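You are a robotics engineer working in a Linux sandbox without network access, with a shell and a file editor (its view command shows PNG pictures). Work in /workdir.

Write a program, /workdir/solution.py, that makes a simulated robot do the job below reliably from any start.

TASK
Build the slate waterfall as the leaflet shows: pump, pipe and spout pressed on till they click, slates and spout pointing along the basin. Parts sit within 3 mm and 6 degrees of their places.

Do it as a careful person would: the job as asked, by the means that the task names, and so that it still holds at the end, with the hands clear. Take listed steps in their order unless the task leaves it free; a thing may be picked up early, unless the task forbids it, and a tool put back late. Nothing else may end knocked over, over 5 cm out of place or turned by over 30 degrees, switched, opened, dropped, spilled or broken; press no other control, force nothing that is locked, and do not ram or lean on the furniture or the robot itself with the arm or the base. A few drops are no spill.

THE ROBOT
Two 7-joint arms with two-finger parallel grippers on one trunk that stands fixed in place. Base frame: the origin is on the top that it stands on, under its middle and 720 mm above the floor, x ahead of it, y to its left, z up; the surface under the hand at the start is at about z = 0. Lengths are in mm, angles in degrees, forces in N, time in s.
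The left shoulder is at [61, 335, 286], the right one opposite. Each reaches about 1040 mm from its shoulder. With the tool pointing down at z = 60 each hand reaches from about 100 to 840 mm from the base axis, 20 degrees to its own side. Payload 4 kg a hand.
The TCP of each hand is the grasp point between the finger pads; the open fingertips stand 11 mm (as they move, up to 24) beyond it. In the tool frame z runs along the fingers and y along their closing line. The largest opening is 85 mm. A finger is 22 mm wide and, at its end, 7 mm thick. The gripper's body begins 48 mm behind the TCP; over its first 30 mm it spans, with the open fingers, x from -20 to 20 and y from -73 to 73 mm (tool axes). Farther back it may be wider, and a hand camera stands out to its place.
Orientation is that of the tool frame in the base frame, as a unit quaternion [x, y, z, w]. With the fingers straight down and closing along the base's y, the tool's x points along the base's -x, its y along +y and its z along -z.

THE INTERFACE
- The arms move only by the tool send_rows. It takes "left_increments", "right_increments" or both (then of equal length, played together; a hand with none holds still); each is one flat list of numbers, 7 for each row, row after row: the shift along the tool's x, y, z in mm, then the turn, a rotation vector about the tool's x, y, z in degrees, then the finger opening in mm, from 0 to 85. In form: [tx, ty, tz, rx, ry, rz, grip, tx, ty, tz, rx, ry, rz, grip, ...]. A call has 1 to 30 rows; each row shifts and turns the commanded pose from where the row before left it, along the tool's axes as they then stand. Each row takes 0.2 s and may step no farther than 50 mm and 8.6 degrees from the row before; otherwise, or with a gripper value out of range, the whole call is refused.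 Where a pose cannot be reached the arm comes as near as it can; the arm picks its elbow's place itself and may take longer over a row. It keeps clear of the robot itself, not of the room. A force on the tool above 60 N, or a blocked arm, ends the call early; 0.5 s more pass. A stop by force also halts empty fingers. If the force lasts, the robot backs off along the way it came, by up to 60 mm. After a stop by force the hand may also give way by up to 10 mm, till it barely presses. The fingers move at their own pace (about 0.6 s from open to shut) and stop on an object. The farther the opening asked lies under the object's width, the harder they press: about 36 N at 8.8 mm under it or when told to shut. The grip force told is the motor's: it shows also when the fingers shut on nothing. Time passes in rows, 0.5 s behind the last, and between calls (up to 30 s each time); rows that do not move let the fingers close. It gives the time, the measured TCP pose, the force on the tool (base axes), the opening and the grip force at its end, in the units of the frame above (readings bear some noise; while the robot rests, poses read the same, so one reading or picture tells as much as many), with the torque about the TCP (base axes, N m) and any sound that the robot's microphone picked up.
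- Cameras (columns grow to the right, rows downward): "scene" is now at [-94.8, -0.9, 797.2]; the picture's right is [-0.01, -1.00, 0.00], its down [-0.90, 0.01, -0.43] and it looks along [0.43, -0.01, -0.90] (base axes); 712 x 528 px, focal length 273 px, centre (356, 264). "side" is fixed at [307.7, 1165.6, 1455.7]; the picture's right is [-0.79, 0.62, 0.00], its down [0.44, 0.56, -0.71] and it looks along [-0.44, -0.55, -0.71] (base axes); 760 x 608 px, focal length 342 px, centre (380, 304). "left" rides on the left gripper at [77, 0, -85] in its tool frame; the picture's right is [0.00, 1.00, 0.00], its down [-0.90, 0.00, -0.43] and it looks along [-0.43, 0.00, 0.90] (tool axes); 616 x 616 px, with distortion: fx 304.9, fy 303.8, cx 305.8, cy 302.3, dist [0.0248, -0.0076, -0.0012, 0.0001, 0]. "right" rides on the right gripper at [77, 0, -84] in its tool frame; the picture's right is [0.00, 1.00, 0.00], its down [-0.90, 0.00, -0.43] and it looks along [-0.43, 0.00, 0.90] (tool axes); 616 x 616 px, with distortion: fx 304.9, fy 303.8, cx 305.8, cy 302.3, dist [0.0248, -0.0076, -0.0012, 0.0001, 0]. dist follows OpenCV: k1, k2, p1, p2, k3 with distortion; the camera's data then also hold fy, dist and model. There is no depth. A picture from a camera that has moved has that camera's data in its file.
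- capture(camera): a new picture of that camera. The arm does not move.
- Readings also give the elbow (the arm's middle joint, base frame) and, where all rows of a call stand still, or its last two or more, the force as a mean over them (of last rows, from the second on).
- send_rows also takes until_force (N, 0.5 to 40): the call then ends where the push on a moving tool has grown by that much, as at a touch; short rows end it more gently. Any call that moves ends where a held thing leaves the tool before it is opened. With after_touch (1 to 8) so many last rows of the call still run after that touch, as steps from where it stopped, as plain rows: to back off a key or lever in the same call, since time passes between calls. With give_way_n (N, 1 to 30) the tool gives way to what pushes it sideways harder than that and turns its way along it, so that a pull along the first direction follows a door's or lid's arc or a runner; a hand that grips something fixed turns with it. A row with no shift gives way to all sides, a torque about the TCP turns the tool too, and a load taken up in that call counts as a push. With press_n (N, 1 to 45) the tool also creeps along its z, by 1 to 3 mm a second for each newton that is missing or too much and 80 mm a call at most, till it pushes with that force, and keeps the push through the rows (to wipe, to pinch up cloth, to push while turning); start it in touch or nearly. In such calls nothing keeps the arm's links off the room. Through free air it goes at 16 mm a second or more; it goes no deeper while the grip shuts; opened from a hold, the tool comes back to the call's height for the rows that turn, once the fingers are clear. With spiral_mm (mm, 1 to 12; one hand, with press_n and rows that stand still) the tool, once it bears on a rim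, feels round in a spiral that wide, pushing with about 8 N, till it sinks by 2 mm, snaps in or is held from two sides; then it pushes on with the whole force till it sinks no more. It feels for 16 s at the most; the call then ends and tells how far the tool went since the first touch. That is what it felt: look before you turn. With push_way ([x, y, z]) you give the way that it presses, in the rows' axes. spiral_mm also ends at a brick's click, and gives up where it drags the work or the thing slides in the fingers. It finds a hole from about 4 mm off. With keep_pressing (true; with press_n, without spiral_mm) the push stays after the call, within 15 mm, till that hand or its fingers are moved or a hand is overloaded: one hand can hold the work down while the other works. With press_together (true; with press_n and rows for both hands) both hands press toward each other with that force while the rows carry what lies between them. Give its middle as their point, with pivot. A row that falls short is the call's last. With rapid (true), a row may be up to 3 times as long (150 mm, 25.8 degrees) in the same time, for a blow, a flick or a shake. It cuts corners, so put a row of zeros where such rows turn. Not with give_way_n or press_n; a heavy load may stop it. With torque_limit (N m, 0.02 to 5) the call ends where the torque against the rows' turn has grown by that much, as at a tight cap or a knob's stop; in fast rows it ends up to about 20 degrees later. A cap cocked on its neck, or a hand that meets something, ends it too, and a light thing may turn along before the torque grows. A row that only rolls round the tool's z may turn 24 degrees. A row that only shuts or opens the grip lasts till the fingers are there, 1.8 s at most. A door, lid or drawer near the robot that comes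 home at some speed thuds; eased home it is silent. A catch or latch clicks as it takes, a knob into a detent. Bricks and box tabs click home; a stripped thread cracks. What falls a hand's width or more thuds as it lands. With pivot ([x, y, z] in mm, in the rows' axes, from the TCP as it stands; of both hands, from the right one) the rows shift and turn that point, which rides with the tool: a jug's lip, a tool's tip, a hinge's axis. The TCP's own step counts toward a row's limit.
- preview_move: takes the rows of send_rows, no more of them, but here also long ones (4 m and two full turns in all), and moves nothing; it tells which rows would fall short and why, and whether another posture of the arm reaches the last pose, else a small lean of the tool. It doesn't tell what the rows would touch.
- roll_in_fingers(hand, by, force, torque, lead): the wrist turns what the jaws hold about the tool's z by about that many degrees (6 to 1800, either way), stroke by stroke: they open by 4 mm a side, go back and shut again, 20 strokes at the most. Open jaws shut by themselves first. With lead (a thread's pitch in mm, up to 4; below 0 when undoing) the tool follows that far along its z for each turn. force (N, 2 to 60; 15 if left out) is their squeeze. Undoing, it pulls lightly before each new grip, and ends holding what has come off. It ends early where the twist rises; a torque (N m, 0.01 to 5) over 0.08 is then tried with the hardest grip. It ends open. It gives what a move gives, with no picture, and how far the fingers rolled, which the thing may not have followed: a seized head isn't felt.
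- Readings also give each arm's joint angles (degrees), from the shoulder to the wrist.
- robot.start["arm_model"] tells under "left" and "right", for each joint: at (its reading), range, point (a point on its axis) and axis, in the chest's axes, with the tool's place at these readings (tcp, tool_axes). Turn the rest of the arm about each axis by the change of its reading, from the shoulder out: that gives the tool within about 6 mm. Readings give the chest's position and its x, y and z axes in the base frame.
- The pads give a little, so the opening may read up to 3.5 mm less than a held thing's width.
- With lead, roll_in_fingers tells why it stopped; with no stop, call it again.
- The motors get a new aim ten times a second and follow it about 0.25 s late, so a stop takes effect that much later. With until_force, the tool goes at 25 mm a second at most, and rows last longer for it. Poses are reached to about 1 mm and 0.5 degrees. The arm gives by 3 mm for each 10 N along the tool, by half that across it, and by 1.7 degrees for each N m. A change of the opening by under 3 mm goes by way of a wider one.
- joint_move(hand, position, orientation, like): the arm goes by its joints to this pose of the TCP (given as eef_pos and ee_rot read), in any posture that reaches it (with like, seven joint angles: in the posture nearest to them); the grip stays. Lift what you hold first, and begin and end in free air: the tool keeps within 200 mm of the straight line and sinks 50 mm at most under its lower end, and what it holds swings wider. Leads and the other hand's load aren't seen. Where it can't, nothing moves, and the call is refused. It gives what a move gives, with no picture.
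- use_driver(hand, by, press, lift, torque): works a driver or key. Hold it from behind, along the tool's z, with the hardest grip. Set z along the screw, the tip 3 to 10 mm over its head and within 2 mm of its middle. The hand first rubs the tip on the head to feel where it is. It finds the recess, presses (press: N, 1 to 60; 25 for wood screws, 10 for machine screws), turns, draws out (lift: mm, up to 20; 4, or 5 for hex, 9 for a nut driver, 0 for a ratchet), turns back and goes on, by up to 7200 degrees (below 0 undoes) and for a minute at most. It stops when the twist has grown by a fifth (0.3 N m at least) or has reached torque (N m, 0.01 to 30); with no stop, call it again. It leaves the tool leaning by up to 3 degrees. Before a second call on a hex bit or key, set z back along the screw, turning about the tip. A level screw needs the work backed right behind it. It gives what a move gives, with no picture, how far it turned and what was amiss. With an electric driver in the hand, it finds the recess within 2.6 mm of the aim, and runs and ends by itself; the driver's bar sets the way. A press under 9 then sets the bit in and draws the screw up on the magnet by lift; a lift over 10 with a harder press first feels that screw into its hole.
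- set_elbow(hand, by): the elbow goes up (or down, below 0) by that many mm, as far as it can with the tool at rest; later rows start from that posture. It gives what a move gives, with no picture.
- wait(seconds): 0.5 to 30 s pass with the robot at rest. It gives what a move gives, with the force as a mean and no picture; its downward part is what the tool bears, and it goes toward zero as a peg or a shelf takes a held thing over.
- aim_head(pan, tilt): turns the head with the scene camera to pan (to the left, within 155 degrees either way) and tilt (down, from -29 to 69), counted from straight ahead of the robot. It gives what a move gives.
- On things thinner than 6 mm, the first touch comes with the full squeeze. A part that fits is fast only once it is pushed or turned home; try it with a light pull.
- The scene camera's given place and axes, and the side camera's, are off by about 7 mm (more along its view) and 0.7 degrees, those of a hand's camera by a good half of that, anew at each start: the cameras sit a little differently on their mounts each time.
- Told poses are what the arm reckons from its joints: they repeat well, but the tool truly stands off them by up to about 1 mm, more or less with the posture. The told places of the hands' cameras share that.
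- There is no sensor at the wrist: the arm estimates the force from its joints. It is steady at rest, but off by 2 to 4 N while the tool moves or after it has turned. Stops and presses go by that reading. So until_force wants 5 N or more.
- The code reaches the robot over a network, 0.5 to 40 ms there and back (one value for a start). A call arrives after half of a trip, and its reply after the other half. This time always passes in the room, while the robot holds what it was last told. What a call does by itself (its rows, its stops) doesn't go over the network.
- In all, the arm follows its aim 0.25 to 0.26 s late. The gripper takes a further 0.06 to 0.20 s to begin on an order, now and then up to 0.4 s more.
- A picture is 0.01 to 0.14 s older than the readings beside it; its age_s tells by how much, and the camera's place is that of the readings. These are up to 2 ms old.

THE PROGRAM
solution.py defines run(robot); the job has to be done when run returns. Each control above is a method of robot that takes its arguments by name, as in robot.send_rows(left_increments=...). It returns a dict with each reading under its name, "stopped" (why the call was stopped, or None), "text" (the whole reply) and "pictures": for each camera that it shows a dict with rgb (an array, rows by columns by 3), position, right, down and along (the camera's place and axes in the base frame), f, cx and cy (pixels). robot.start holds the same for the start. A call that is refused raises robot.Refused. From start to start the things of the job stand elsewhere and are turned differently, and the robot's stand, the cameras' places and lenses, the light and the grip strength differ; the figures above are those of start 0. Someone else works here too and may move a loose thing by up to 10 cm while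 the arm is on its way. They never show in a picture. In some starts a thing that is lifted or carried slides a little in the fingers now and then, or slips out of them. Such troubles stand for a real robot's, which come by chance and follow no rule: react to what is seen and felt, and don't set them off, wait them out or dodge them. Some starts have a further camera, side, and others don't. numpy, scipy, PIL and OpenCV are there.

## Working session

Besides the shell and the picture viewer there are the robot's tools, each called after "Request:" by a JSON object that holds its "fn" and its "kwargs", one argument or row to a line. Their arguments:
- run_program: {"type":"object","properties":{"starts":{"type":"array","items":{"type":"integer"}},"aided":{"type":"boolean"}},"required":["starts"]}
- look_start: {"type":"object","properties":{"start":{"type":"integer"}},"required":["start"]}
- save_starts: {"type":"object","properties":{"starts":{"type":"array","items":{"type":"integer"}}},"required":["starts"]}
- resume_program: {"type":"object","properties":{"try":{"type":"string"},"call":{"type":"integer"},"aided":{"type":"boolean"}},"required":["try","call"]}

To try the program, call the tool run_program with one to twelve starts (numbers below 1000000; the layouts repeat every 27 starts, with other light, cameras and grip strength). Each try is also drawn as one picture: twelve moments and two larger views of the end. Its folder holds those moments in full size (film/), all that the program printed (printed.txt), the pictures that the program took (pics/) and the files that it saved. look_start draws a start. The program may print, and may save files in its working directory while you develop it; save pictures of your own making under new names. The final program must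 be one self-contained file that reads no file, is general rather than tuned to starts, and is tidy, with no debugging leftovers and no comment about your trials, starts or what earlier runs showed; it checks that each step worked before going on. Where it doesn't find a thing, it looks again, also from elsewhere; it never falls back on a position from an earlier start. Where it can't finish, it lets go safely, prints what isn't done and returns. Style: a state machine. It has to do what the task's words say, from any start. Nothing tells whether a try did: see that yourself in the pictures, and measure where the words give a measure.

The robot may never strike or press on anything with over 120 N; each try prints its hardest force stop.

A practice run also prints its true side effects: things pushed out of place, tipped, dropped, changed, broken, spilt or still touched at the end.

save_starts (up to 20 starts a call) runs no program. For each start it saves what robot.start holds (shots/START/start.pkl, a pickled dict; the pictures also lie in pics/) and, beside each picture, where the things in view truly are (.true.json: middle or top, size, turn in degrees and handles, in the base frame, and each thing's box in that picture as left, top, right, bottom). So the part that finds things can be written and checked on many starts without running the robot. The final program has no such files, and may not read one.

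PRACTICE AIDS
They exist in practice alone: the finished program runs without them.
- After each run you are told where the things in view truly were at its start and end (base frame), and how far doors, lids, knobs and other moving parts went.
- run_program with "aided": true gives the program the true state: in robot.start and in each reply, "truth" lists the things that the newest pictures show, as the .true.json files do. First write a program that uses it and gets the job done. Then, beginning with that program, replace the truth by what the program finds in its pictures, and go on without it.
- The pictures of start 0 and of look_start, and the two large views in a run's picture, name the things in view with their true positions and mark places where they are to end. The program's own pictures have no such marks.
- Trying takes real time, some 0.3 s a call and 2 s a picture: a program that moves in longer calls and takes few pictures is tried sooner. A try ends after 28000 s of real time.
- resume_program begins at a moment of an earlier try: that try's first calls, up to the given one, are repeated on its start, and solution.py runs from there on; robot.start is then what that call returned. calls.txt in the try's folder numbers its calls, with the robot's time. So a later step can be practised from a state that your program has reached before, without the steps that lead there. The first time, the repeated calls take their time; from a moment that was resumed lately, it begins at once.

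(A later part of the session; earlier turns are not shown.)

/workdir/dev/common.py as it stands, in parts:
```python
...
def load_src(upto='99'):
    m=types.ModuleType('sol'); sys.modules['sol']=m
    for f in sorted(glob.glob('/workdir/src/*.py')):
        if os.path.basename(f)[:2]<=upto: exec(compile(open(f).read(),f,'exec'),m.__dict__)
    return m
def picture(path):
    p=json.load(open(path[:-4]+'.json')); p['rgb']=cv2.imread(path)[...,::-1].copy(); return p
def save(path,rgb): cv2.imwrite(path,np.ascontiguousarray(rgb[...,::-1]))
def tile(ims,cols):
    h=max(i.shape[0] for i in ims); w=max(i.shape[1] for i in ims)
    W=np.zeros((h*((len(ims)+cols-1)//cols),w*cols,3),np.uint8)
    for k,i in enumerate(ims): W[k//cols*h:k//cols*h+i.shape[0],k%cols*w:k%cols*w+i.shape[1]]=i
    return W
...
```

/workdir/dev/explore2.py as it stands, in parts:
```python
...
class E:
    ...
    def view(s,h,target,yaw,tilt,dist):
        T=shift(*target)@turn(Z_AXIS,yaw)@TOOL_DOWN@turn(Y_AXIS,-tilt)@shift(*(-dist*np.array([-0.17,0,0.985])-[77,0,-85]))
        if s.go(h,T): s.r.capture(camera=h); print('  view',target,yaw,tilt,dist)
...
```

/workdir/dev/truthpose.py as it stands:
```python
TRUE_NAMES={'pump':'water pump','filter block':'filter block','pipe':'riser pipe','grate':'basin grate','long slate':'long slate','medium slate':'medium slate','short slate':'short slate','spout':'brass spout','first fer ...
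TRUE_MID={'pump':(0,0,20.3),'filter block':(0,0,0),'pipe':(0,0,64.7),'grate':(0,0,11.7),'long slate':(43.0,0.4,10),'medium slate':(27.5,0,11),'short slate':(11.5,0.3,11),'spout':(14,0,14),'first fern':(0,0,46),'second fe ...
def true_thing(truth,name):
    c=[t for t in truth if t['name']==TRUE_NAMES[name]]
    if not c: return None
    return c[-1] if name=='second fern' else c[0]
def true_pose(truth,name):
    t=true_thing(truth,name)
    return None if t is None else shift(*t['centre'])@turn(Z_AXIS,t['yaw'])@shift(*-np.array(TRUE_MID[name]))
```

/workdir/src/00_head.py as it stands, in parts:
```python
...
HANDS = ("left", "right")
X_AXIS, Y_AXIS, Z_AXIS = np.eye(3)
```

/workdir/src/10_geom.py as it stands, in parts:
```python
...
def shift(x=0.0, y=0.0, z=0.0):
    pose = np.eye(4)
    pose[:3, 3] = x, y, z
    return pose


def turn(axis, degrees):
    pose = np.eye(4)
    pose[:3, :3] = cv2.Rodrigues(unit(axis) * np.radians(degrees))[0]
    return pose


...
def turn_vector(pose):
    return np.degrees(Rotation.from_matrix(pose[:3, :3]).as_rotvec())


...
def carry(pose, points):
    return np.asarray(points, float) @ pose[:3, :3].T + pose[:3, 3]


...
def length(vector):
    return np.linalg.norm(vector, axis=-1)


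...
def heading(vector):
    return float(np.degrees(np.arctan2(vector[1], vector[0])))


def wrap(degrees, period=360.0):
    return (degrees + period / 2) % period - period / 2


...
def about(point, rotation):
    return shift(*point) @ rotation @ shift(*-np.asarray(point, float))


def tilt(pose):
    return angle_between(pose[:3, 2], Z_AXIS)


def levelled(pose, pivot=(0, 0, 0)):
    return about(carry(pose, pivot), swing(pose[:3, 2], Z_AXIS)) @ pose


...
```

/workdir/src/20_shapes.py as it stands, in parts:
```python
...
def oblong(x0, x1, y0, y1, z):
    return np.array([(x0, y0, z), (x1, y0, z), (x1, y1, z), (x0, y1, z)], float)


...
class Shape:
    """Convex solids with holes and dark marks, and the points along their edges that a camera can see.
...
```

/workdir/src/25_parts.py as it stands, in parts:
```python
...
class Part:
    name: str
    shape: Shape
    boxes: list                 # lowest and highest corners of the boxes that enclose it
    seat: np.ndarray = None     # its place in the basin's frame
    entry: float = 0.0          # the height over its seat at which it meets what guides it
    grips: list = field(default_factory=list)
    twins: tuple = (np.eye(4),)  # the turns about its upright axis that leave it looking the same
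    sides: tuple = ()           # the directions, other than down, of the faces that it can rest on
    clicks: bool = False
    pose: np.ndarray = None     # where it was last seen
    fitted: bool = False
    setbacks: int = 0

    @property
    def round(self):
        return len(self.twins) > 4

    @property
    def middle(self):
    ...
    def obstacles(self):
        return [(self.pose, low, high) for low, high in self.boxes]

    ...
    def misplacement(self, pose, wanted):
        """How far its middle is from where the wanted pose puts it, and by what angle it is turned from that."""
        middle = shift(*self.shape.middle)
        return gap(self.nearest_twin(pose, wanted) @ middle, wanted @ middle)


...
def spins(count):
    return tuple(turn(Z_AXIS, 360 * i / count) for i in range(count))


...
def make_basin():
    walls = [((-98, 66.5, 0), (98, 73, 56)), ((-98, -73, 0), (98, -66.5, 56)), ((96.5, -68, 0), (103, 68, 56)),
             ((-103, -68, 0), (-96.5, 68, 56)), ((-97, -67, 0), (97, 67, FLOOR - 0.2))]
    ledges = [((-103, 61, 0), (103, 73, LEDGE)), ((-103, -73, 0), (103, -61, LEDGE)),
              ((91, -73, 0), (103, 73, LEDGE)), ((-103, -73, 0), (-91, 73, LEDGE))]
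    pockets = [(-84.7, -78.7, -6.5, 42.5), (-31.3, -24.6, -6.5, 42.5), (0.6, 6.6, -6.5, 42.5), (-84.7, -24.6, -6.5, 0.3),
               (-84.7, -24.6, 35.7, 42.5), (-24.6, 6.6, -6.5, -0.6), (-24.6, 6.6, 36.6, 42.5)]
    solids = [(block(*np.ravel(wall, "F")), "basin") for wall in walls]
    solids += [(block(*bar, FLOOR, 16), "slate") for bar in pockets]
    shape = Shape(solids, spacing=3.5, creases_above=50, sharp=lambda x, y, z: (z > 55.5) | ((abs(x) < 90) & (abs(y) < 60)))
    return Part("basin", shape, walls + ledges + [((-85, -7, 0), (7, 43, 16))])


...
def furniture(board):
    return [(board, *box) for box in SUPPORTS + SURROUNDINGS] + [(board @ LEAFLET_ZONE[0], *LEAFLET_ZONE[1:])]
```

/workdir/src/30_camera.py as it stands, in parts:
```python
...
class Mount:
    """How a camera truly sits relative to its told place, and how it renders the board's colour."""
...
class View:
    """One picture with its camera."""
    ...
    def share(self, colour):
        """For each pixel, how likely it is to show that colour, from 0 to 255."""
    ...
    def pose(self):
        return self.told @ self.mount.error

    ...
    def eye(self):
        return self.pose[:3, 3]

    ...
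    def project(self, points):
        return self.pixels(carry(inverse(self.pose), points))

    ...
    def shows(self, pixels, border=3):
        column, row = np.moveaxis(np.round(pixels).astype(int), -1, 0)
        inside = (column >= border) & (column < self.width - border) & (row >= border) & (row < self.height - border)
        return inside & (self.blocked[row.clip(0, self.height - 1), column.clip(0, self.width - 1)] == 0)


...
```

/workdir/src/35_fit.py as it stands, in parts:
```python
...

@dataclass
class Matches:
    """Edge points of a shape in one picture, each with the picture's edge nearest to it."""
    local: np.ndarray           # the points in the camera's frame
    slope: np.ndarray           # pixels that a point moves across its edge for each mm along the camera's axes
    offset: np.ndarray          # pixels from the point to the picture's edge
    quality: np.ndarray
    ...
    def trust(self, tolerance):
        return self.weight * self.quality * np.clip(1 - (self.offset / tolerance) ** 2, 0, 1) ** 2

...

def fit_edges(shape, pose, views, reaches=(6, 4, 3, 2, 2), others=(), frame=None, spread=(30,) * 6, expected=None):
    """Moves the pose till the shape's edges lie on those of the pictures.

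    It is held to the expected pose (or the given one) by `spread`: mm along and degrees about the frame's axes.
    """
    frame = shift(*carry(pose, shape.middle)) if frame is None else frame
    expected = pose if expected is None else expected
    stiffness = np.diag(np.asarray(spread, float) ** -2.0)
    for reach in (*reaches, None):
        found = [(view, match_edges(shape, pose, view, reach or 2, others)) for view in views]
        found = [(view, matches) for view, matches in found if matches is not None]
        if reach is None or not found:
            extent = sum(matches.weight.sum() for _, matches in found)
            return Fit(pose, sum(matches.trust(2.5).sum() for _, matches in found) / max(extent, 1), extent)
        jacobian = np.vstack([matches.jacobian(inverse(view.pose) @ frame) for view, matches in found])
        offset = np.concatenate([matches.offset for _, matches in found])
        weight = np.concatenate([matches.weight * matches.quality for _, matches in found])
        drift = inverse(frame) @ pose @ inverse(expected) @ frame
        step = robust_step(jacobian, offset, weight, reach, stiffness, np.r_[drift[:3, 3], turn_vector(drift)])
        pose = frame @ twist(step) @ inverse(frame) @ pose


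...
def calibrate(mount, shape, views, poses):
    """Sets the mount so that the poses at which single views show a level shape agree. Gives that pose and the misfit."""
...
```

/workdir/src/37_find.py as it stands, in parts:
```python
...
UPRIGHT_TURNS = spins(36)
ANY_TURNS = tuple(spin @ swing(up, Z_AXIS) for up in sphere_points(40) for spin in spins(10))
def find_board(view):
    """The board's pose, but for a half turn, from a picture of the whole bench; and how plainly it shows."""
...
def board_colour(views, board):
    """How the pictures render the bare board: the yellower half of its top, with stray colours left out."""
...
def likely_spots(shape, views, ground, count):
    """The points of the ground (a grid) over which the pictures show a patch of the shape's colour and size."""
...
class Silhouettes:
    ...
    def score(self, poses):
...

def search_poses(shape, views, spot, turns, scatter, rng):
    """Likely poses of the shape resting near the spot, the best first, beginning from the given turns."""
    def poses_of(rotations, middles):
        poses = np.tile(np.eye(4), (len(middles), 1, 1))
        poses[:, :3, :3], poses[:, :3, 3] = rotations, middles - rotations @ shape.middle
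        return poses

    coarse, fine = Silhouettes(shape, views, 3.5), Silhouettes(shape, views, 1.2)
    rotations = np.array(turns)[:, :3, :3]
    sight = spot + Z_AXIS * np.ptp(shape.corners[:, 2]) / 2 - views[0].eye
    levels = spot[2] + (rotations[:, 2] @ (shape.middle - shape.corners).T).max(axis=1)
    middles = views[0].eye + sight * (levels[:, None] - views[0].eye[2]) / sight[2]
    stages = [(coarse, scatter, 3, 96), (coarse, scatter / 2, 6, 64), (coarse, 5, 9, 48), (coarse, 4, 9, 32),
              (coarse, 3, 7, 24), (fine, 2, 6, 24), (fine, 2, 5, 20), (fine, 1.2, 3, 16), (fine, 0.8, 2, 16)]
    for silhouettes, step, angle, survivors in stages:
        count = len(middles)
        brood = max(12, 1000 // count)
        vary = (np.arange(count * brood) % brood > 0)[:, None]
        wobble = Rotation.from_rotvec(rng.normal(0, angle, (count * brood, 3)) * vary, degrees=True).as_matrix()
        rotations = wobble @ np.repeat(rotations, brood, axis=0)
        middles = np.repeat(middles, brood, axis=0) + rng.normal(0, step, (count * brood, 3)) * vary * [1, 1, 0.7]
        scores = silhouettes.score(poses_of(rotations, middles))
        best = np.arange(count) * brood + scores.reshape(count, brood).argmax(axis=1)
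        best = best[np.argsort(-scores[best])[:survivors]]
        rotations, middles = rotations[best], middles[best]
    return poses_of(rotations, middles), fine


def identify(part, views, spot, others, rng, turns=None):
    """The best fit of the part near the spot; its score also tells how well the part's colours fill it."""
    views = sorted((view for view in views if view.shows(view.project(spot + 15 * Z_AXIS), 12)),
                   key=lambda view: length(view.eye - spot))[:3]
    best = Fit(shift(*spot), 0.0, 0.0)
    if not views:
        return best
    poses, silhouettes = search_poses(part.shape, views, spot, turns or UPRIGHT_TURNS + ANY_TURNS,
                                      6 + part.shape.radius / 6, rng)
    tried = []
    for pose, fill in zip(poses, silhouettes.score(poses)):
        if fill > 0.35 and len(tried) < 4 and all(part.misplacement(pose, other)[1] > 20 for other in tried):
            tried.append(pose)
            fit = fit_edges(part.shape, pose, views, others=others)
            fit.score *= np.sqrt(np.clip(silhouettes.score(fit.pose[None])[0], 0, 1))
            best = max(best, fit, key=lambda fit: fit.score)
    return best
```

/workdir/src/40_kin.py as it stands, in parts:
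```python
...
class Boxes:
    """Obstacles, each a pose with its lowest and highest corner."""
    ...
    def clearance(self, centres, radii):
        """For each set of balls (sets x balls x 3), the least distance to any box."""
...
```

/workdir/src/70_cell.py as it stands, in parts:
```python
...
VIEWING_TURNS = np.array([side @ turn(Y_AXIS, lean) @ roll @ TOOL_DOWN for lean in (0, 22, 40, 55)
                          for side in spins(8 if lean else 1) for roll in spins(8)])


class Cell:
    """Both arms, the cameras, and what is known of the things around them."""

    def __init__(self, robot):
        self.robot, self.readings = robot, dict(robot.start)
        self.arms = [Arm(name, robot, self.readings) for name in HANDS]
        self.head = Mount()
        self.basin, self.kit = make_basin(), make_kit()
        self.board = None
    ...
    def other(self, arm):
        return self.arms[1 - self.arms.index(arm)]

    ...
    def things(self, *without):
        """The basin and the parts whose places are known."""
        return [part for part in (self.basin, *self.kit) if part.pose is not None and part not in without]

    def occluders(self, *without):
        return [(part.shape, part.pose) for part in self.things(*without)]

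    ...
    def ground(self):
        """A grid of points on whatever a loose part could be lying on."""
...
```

View /tmp/a.png

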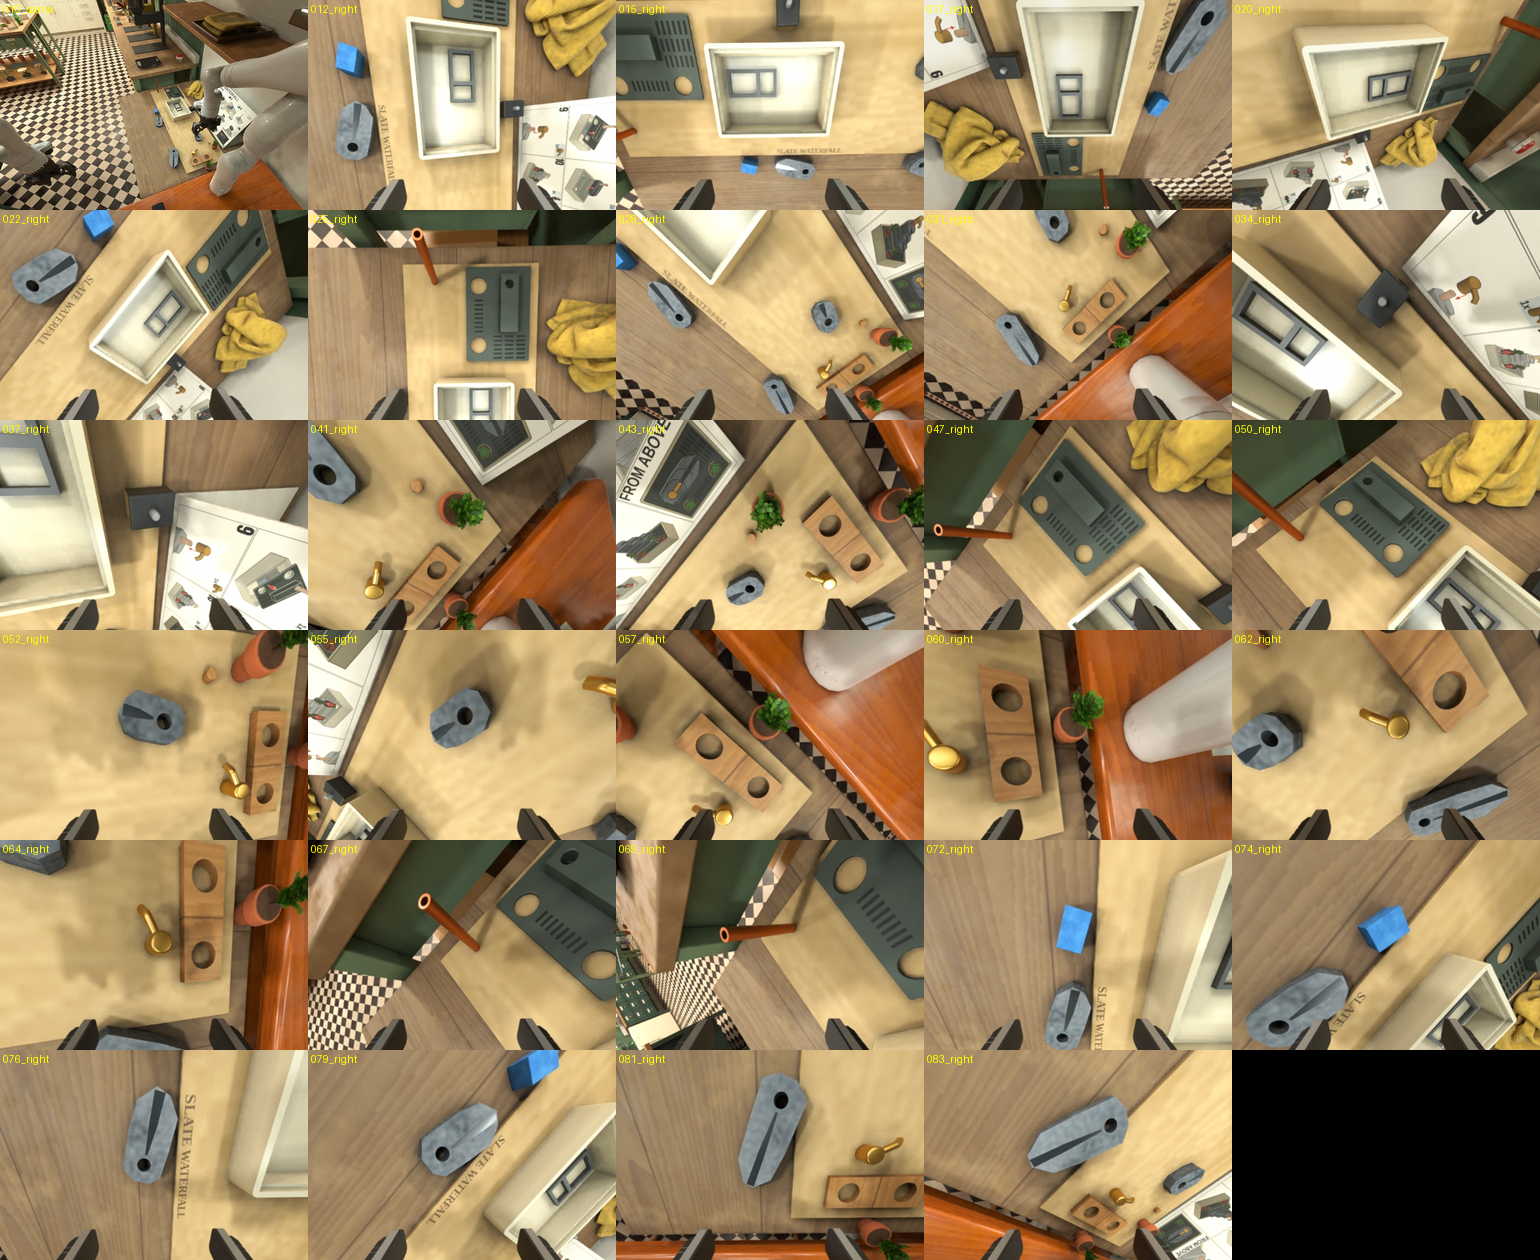

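```bash
cd /workdir/dev && cat > s1.py <<'EOF'
from common import *
S=load_src('70'); from sol import *
exec(open('truthpose.py').read())
np.set_printoptions(suppress=True,precision=1)
def load(run):
    log,n,names,truth=pickle.load(open(f'/workdir/runs/{run}/log.pkl','rb'))
    fs=[f for f in sorted(glob.glob(f'/workdir/runs/{run}/pics/*.png')) if '/000_' not in f]; del fs[1]
    M={c:Mount() for c in ('scene','left','right')}; V=[]
    for f,(c,rd,bl) in zip(fs,log):
        v=View(picture(f),M[c]); v.blocked=np.unpackbits(bl)[:v.height*v.width].reshape(v.height,v.width); v.cam=c; V.append(v)
    st=pickle.load(open(f'/workdir/shots/{int(run.split("start")[1])%27}/start.pkl','rb'))
    cell=Cell(types.SimpleNamespace(start=st))
    b,s=find_board(V[0]); cell.board=min((b@t for t in spins(2)),key=lambda b:abs(Boxes(furniture(b)).clearance(np.array([[0,0,100.]]),100)))
    for c in M:
        vs=[v for v in V[:n] if v.cam==c][:4]
        if vs: M[c].white=board_colour(vs,cell.board)
    return cell,V,M,n,names,truth
def err(p,pose,truth):
    ts=[t for t in truth if t['name']==TRUE_NAMES[p.name]]; m=carry(pose,TRUE_MID[p.name]); t=min(ts,key=lambda t:length(m-t['centre']))
    return f"{m-t['centre']} yaw {wrap(heading(pose[:3,0])-t['yaw'],360/min(len(p.twins),2)) if not p.round else 0:.1f} tilt {tilt(pose):.0f}/{t['tilt']}"
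def calib(cell,V,M,n,truth,say=print):
    b=cell.basin; t=time.time()
    fs=[identify(b,V[:1],s,(),cell.rng,UPRIGHT_TURNS) for s in likely_spots(b.shape,V[:1],cell.ground(),2)]
    say('scene',[(err(b,f.pose,truth),round(f.score,2)) for f in fs],round(time.time()-t,1))
    f=max(fs,key=lambda f:f.score); spot=levelled(f.pose)[:3,3]
    for h in HANDS:
        vs=[v for v in V[:n] if v.cam==h][:4]
        if not vs: continue
        fits=[identify(b,[v],spot,(),cell.rng,UPRIGHT_TURNS) for v in vs]
        for f in fits: say('  ',err(b,f.pose,truth),round(f.score,2))
        b.pose,mis=calibrate(M[h],b.shape,vs,[f.pose for f in fits])
        say(h,err(b,b.pose,truth),round(mis,2),M[h].error[:3,3],turn_vector(M[h].error),np.exp(M[h].white),round(time.time()-t,1))
if __name__=='__main__':
  for run in sys.argv[1:]:
    cell,V,M,n,names,truth=load(run); calib(cell,V,M,n,truth)
EOF
python3 s1.py 007_start34 007_start39 007_start45 007_start50
```

```text
scene [('[-1.2 -4.4  9.2] yaw 0.3 tilt 1/0', np.float64(0.66)), ('[ 188.7 -242.8    0. ] yaw 90.0 tilt 0/0', 0.0)] 1.9
   [-1.7 -3.1  2.6] yaw -0.1 tilt 0/0 0.82
   [2.2 0.2 2.9] yaw 179.9 tilt 1/0 0.65
   [-4.9  0.3  1.2] yaw -0.3 tilt 1/0 0.71
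   [-0.8  1.5  3.8] yaw 0.2 tilt 1/0 0.79
left [-17.7 -23.3  71.6] yaw 5.1 tilt 0/0 78.09 [-164.5  -88.1 -145.8] [-22.1  24.    4. ] [225.1 182.  118.5] 4.4
   [-1.1  4.   6.3] yaw 0.1 tilt 0/0 0.87
   [-8.5  0.   4.1] yaw -179.9 tilt 0/0 0.63
   [ 3.  -3.6  5.9] yaw 0.1 tilt 0/0 0.79
   [-1.9 15.9  3.5] yaw 2.6 tilt 9/0 0.27
right [  7.4 -31.  102.4] yaw -11.4 tilt 0/0 81.22 [-219.8   74.5 -246. ] [-2.3 21.1 25.8] [197.4 167.  112.9] 7.3Traceback (most recent call last):
  File "/workdir/dev/s1.py", line 35, in <module>
    cell,V,M,n,names,truth=load(run); calib(cell,V,M,n,truth)
                                      ~~~~~^^^^^^^^^^^^^^^^^^
  File "/workdir/dev/s1.py", line 24, in calib
    say('scene',[(err(b,f.pose,truth),round(f.score,2)) for f in fs],round(time.time()-t,1))
                  ~~~^^^^^^^^^^^^^^^^
  File "/workdir/dev/s1.py", line 19, in err
    ts=[t for t in truth if t['name']==TRUE_NAMES[p.name]]; m=carry(pose,TRUE_MID[p.name]); t=min(ts,key=lambda t:length(m-t['centre']))
                                                                                              ~~~^^^^^^^^^^^^^^^^^^^^^^^^^^^^^^^^^^^^^^^
ValueError: min() iterable argument is empty
```

```bash
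cd /workdir && python3 - <<'EOF'
p='src/37_find.py'; s=open(p).read()
s=s.replace("def search_poses(shape, views, spot, turns, scatter, rng):","def search_poses(shape, views, spot, level, rng):")
s=s.replace('''the best first, beginning from the given turns."""''','''the best first."""''')
s=s.replace("    rotations = np.array(turns)[:, :3, :3]\n","    rotations = np.array(UPRIGHT_TURNS if level else UPRIGHT_TURNS + ANY_TURNS)[:, :3, :3]\n    scatter, freedom = 6 + shape.radius / 6, [not level, not level, True]\n")
s=s.replace("(count * brood, 3)) * vary, degrees","(count * brood, 3)) * vary * freedom, degrees")
a=s.index("def identify")
s=s[:a]+'''def identify(part, views, spot, others, rng, level=False):
    """The best fit of the part near the spot; its score also tells how well the part's colours fill it."""
    def fit_from(pose):
        fit = fit_edges(shape, pose, views, others=others, spread=LEVEL if level else FREE)
        fit.score *= np.sqrt(np.clip(silhouettes.score(fit.pose[None])[0], 0, 1))
        return fit

    shape = part.shape
    views = sorted((view for view in views if view.shows(view.project(spot + 15 * Z_AXIS), 12)),
                   key=lambda view: length(view.eye - spot))[:3]
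    if not views:
        return Fit(0.0, shift(*spot))
    poses, silhouettes = search_poses(shape, views, spot, level, rng)
    distinct = []
    for pose in poses[silhouettes.score(poses) > 0.35]:
        if all(part.misplacement(pose, other)[1] > 20 for other in distinct):
            distinct.append(pose)
    best = max(map(fit_from, distinct[:3]), default=Fit(0.0, shift(*spot)))
    if best.score < 0.2:
        return best
    flips = [about(shape.middle, turn(axis, 180)) for axis in ([Z_AXIS] if level else np.eye(3))]
    return max(best, *(fit_from(best.pose @ flip) for flip in flips))


'''
open(p,'w').write(s)
p='src/35_fit.py'; s=open(p).read()
s=s.replace('''@dataclass
class Fit:
    pose: np.ndarray
    score: float                # the share of the expected edges that the pictures show
    extent: float               # how many pixels of edge were expected
''','''@dataclass(order=True)
class Fit:
    score: float                # the share of the expected edges that the pictures show
    pose: np.ndarray = field(compare=False)


FREE, LEVEL = (30,) * 6, (30, 30, 30, 0.01, 0.01, 30)
''')
s=s.replace("spread=(30,) * 6,","spread=FREE,")
s=s.replace("return Fit(pose, sum(matches.trust(2.5).sum() for _, matches in found) / max(extent, 1), extent)","return Fit(float(sum(matches.trust(2.5).sum() for _, matches in found) / max(extent, 60)), pose)")
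open(p,'w').write(s)
p='dev/s1.py'; s=open(p).read()
s=s.replace("UPRIGHT_TURNS","True").replace("    M={c","    if not true_thing(truth,'basin'): truth.append(dict(name='waterfall basin',centre=[710,-347,-2],yaw=180,tilt=0))\n    M={c")
open(p,'w').write(s)
EOF
cd dev; python3 s1.py 007_start34 007_start39 007_start45 007_start50 | sed 's/np.float64//g'
```

```text
scene [('[ 0.2 -3.8  6.8] yaw 0.9 tilt 0/0', (0.66)), ('[ 188.7 -242.8    0. ] yaw 90.0 tilt 0/0', 0.0)] 3.2
   [-1.8 -3.1  2.5] yaw -0.1 tilt 0/0 0.82
   [ 2.3 -0.3  2.1] yaw -0.1 tilt 0/0 0.72
   [-5.   0.2  1.1] yaw -0.2 tilt 0/0 0.71
   [-0.7  1.6  3.8] yaw 0.2 tilt 0/0 0.78
left [-1.1 -0.3  0.3] yaw 0.0 tilt 0/0 0.43 [-3.6  0.3  2.6] [-0.1  0.2 -0. ] [225.1 182.  118.5] 5.8
   [-1.1  4.   6.3] yaw 0.1 tilt 0/0 0.87
   [-8.4  0.   4. ] yaw 0.1 tilt 0/0 0.8
   [ 3.  -3.5  5.7] yaw 0.1 tilt 0/0 0.8
   [-2.2 16.3  1.7] yaw 0.2 tilt 0/0 0.35
right [-4.6 -3.1 27.2] yaw 5.4 tilt 0/0 6.4 [ -7.3  15.6 -17. ] [-0.2  3.6 -3.8] [197.4 167.  112.9] 8.3
scene [('[ 35.3 -10.   10. ] yaw -180.0 tilt 0/0', 0.0), ('[-394.7 -195.     0. ] yaw -180.0 tilt 0/0', 0.0)] 1.6
   [1.5 2.1 3.5] yaw 0.5 tilt 0/0 0.78
   [ 0.5 -2.5  3.1] yaw 0.5 tilt 0/0 0.76
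   [-4.1 -0.3  1.9] yaw 0.3 tilt 0/0 0.71
   [-2.1  4.1  0. ] yaw 0.5 tilt 0/0 0.72
right [-0.2  0.3 -0.7] yaw 0.4 tilt 0/0 0.22 [0.4 0.6 4.5] [-0.1  0.   0.1] [223.8 191.7 131.9] 4.3
scene [('[-12.9   0.2  10.7] yaw 0.4 tilt 0/0', (0.61)), ('[ 171.7 -243.9   10. ] yaw 90.0 tilt 0/0', 0.0)] 1.5
   [6.8 0.3 3.3] yaw 0.0 tilt 0/0 0.84
   [0.8 6.3 0.2] yaw 0.0 tilt 0/0 0.72
   [ 0.  -5.8  2.9] yaw -0.0 tilt 0/0 0.73
   [-4.8 -0.8  2.6] yaw 0.1 tilt 0/0 0.83
left [0.9 0.1 0.6] yaw 0.0 tilt 0/0 0.22 [3.4 2.3 3.8] [-0.1  0.1  0.1] [216.5 173.3 116.3] 3.5
   [  1.4  -3.3 -11.7] yaw 0.1 tilt 0/0 0.89
   [ 8.3 -0.4 -9.9] yaw 0.1 tilt 0/0 0.84
   [ -1.5   3.7 -10.8] yaw 0.1 tilt 0/0 0.79
   [ 1.6  8.7 -6.9] yaw 0.2 tilt 0/0 0.67
right [ 1.5 -0.4 -0.9] yaw 0.0 tilt 0/0 0.23 [ -1.7   2.3 -10.7] [-0.1 -0.1  0. ] [196.8 157.8 104. ] 5.8
scene [('[ 2.4 -1.2  1. ] yaw 0.3 tilt 0/0', (0.69)), ('[ 192.4 -222.3  -10. ] yaw 90.0 tilt 0/0', 0.0)] 1.6
   [ 1.9  3.7 -5.7] yaw -0.1 tilt 0/0 0.87
   [-2.  -1.3 -5.8] yaw -0.1 tilt 0/0 0.74
   [ 6.2 -0.3 -3.5] yaw -0.1 tilt 0/0 0.83
   [ 0.4 -0.5 -6.3] yaw 0.1 tilt 0/0 0.83
left [1.2 0.4 0.3] yaw 0.1 tilt 0/0 0.2 [ 2.2  0.7 -6.1] [-0.   0.1 -0. ] [186.3 150.4  99.5] 3.8
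   [-7.4  1.3 -1.2] yaw -0.3 tilt 0/0 0.85
   [ 1.  -8.1 -1. ] yaw -0.4 tilt 0/0 0.79
   [ 1.7 11.7  1.3] yaw -0.2 tilt 0/0 0.55
   [10.4  0.7 -0.8] yaw -0.5 tilt 0/0 0.61
right [ 1.4  1.4 -0.4] yaw -0.7 tilt 0/0 0.88 [ 7.9 -4.4 -3.5] [ 0.2 -0.3  0.2] [192.6 157.8 104. ] 6.2
```

```bash
cd /workdir/dev && cat >> common.py <<'EOF'
COL=dict(board=(120,110,60),bench=(90,70,50),rack=(150,100,60),table=(110,40,20),basin=(255,255,255),grate=(0,160,160),slate=(150,150,255),pump=(255,0,255),filter=(0,0,255),brass=(255,255,0),pot=(255,130,130),pipe=(255,80,0),leaf=(0,255,0))
def classes(v): return np.clip(sum(v.share(k)[...,None]/255*np.array(c) for k,c in COL.items()),0,255).astype(np.uint8)
EOF
cat > s2.py <<'EOF'
from s1 import *
ims=[]
for run,i in (('007_start34',10),('007_start50',9),('007_start39',0),('007_start45',10)):
    cell,V,M,n,names,truth=load(run); v=V[i]; rgb=v.rgb.copy(); rgb[v.blocked>0,2]=200
    ims+=[rgb[:400,100:500],classes(v)[:400,100:500]]
save('/tmp/a.png',tile(ims,4))
EOF
python3 s2.py
```

```text
(no output)
```

View /tmp/a.png

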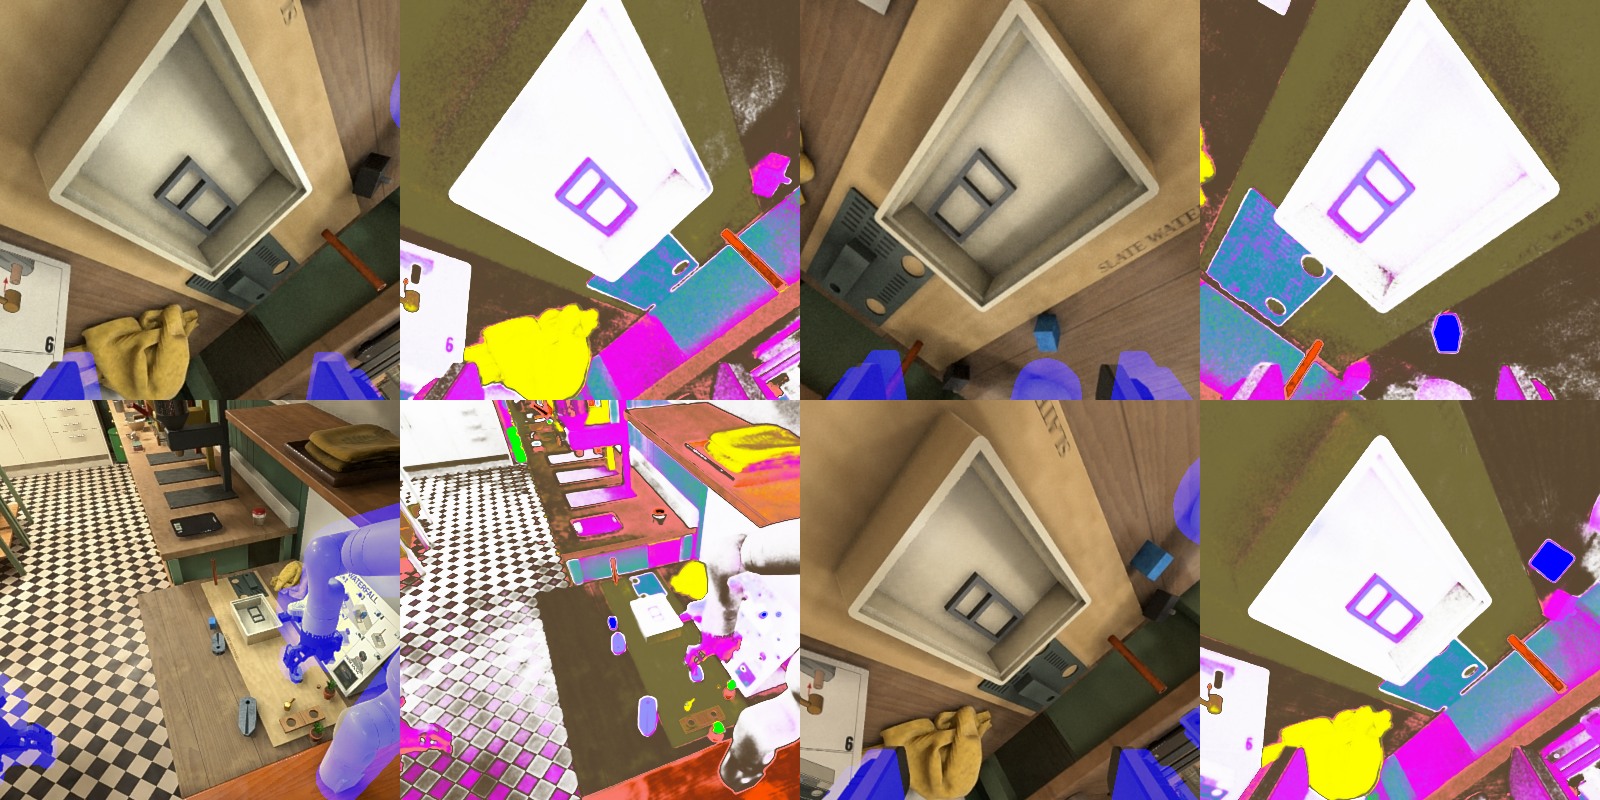

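```bash
cd /workdir && python3 - <<'EOF'
p='src/25_parts.py'; s=open(p).read()
s=s.replace("""    clicks: bool = False
""","""    clicks: bool = False
    silhouette: Shape = None    # the shape that its colour fills, where that is not all of it
""")
s=s.replace("""    return Part("basin", shape, walls + ledges + [((-85, -7, 0), (7, 43, 16))])""","""    funnel = Shape([(np.vstack([oblong(-103, 103, -73, 73, 56), np.zeros(3)]), "basin")])
    return Part("basin", shape, walls + ledges + [((-85, -7, 0), (7, 43, 16))], silhouette=funnel)""")
open(p,'w').write(s)
p='src/37_find.py'; s=open(p).read()
s=s.replace("search_poses(shape, views, spot, level, rng)\n    distinct","search_poses(part.silhouette or shape, views, spot, level, rng)\n    distinct")
open(p,'w').write(s)
p='src/70_cell.py'; s=open(p).read()
s=s.rstrip()+'''

    def recognise(self, parts, views):
        """Finds as many of the parts as the pictures show, each in a place of its own."""
        ground, found = self.ground(), []
        for part in parts:
            for spot in likely_spots(part.shape, views, ground, 5):
                found.append((identify(part, views, spot, self.occluders(part), self.rng), part))
        for fit, part in sorted(found, key=lambda entry: entry[0], reverse=True):
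            if part.pose is None and fit.score > LIKELY and not self.taken(part, fit.pose):
                part.pose = fit.pose
        return found

    def taken(self, part, pose):
        """Whether another thing is known to be where the pose would put the part."""
        boxes = Boxes([box for other in self.things(part) for box in other.obstacles()])
        return boxes.clearance(carry(pose, [part.shape.middle]), 0) < 2


'''
s=s.replace("class Cell:","LIKELY = 0.4\n\n\nclass Cell:").replace("spins(8)])\n\n\nLIKELY","spins(8)])\nLIKELY")
open(p,'w').write(s)
EOF
cd dev; cat > s3.py <<'EOF'
from s1 import *
for run in sys.argv[1:]:
    cell,V,M,n,names,truth=load(run); calib(cell,V,M,n,truth,lambda *a:a[0]!='  ' and print(*a))
    t=time.time(); F=cell.recognise(cell.kit,V[1:n]); print('time',round(time.time()-t))
    for p in cell.kit: print('  ',p.name,None if p.pose is None else err(p,p.pose,truth),[round(float(f.score),2) for f,q in F if q is p])
EOF
export OMP_NUM_THREADS=1 OPENBLAS_NUM_THREADS=1; (python3 s3.py 007_start34 007_start39 > /tmp/o1 & python3 s3.py 007_start45 007_start50 >/tmp/o2; wait); cat /tmp/o1 /tmp/o2 | sed 's/np.float64//g'
```

```text
scene [('[-15.9 -11.7  34.3] yaw -179.3 tilt 0/0', (0.38)), ('[ 188.7 -242.8    0. ] yaw 90.0 tilt 0/0', 0.0)] 0.8
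left [1.9 4.5 3.7] yaw 1.6 tilt 0/0 16.64 [-20.6   0.9  19.1] [1.7 4.8 0.8] [225.1 182.  118.5] 2.7
right [-14.2  -6.3  78.1] yaw 25.3 tilt 0/0 74.58 [-212.5  -13.6  -46. ] [-19.8  44.2  -6. ] [197.4 167.  112.9] 4.7
time 32
   pump None [0.0, 0.0, 0.0, 0.0, 0.0]
   filter block [17.4  2.4 16.3] yaw -2.2 tilt 164/90 [0.43, 0.0, 0.0]
   pipe None [0.0, 0.0, 0.35, 0.0, 0.0]
   grate None [0.31, 0.0]
   long slate None [0.14, 0.0, 0.0, 0.0, 0.0]
   medium slate None [0.15, 0.0, 0.24, 0.0, 0.0]
   short slate None [0.15, 0.0, 0.0, 0.0, 0.0]
   spout None [0.0, 0.0, 0.0, 0.0, 0.0]
   first fern None [0.0, 0.0, 0.0, 0.0, 0.4]
   second fern [-5.9 17.3 -4. ] yaw 0.0 tilt 7/0 [0.0, 0.0, 0.0, 0.0, 0.4]
scene [('[-24.6   7.3  40.3] yaw -0.4 tilt 0/0', (0.39)), ('[-394.7 -195.     0. ] yaw -180.0 tilt 0/0', 0.0)] 0.8
right [  77.3 -103.  -333.4] yaw 56.3 tilt 0/0 88.06 [-282.5 -179.5  289. ] [-10.7  47.9 -26.5] [223.8 191.7 131.9] 3.4
time 16
   pump None [0.0, 0.0, 0.0, 0.0, 0.0]
   filter block None []
   pipe None []
   grate None [0.13]
   long slate None [0.0, 0.0, 0.0, 0.0, 0.0]
   medium slate None [0.0, 0.0, 0.0, 0.0, 0.0]
   short slate None [0.0, 0.0, 0.0, 0.0, 0.0]
   spout None [0.2, 0.17]
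   first fern None [0.0, 0.0, 0.0, 0.0, 0.0]
   second fern None [0.0, 0.0, 0.0, 0.0, 0.0]
scene [('[-14.8  -0.4  13.7] yaw 0.4 tilt 0/0', (0.51)), ('[ 171.7 -243.9   10. ] yaw 90.0 tilt 0/0', 0.0)] 0.8
left [1.  3.  7.2] yaw -3.4 tilt 0/0 6.67 [ 1.  -3.3 10. ] [-0.7 -1.1  3.3] [216.5 173.3 116.3] 2.6
right [16.5 21.4 -7.8] yaw 3.6 tilt 0/0 82.47 [194.5 312.8 329. ] [ 68.5 -25.1 -14. ] [196.8 157.8 104. ] 4.5
time 30
   pump None [0.0, 0.0, 0.3, 0.0, 0.0]
   filter block None [0.32, 0.25, 0.0]
   pipe [ -236.1 -1097.6    20.3] yaw 0.0 tilt 110/0 [0.56, 0.0, 0.0, 0.0, 0.0]
   grate None [0.19, 0.0]
   long slate None [0.12, 0.19, 0.0, 0.0, 0.0]
   medium slate None [0.0, 0.19, 0.0, 0.0, 0.0]
   short slate None [0.2, 0.0, 0.0, 0.0, 0.0]
   spout None [0.24, 0.26, 0.0, 0.0, 0.0]
   first fern None [0.0, 0.13, 0.0, 0.0, 0.0]
   second fern None [0.0, 0.12, 0.0, 0.0, 0.0]
scene [('[-0.6 -2.1  5.9] yaw -179.8 tilt 0/0', (0.46)), ('[ 192.4 -222.3  -10. ] yaw 90.0 tilt 0/0', 0.0)] 0.8
left [ 0.4  1.2 -3.1] yaw 1.2 tilt 0/0 3.0 [-2.5  0.1  0.6] [ 0.5  1.  -0.8] [186.3 150.4  99.5] 2.6
right [-0.  -0.9  3. ] yaw -0.1 tilt 0/0 3.16 [ 8.3 -4.6 -3.1] [-0.1  0.1 -0.2] [192.6 157.8 104. ] 4.5
time 35
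   pump [  3.7  -1.3 -23. ] yaw -1.0 tilt 157/21 [0.45, 0.25, 0.26, 0.0, 0.0]
   filter block [ 2.8 -4.6 -3.2] yaw 0.7 tilt 92/0 [0.48]
   pipe [  24.3 -859.5  -25.3] yaw 0.0 tilt 146/0 [0.0, 0.23, 0.4, 0.0, 0.54]
   grate None [0.39]
   long slate [0.8 3.7 3.2] yaw 0.3 tilt 1/0 [0.71, 0.3, 0.31, 0.0, 0.12]
   medium slate [-0.2  0.9  2.4] yaw 0.8 tilt 0/0 [0.56, 0.43, 0.34, 0.0, 0.14]
   short slate [  5.9   4.3 -14.6] yaw 176.7 tilt 170/0 [0.44, 0.52, 0.3, 0.0, 0.0]
   spout [1.2 2.2 1. ] yaw -1.7 tilt 3/0 [0.26, 0.21, 0.6, 0.0, 0.0]
   first fern None [0.26, 0.19, 0.0, 0.17, 0.0]
   second fern None [0.26, 0.19, 0.0, 0.0, 0.0]
```

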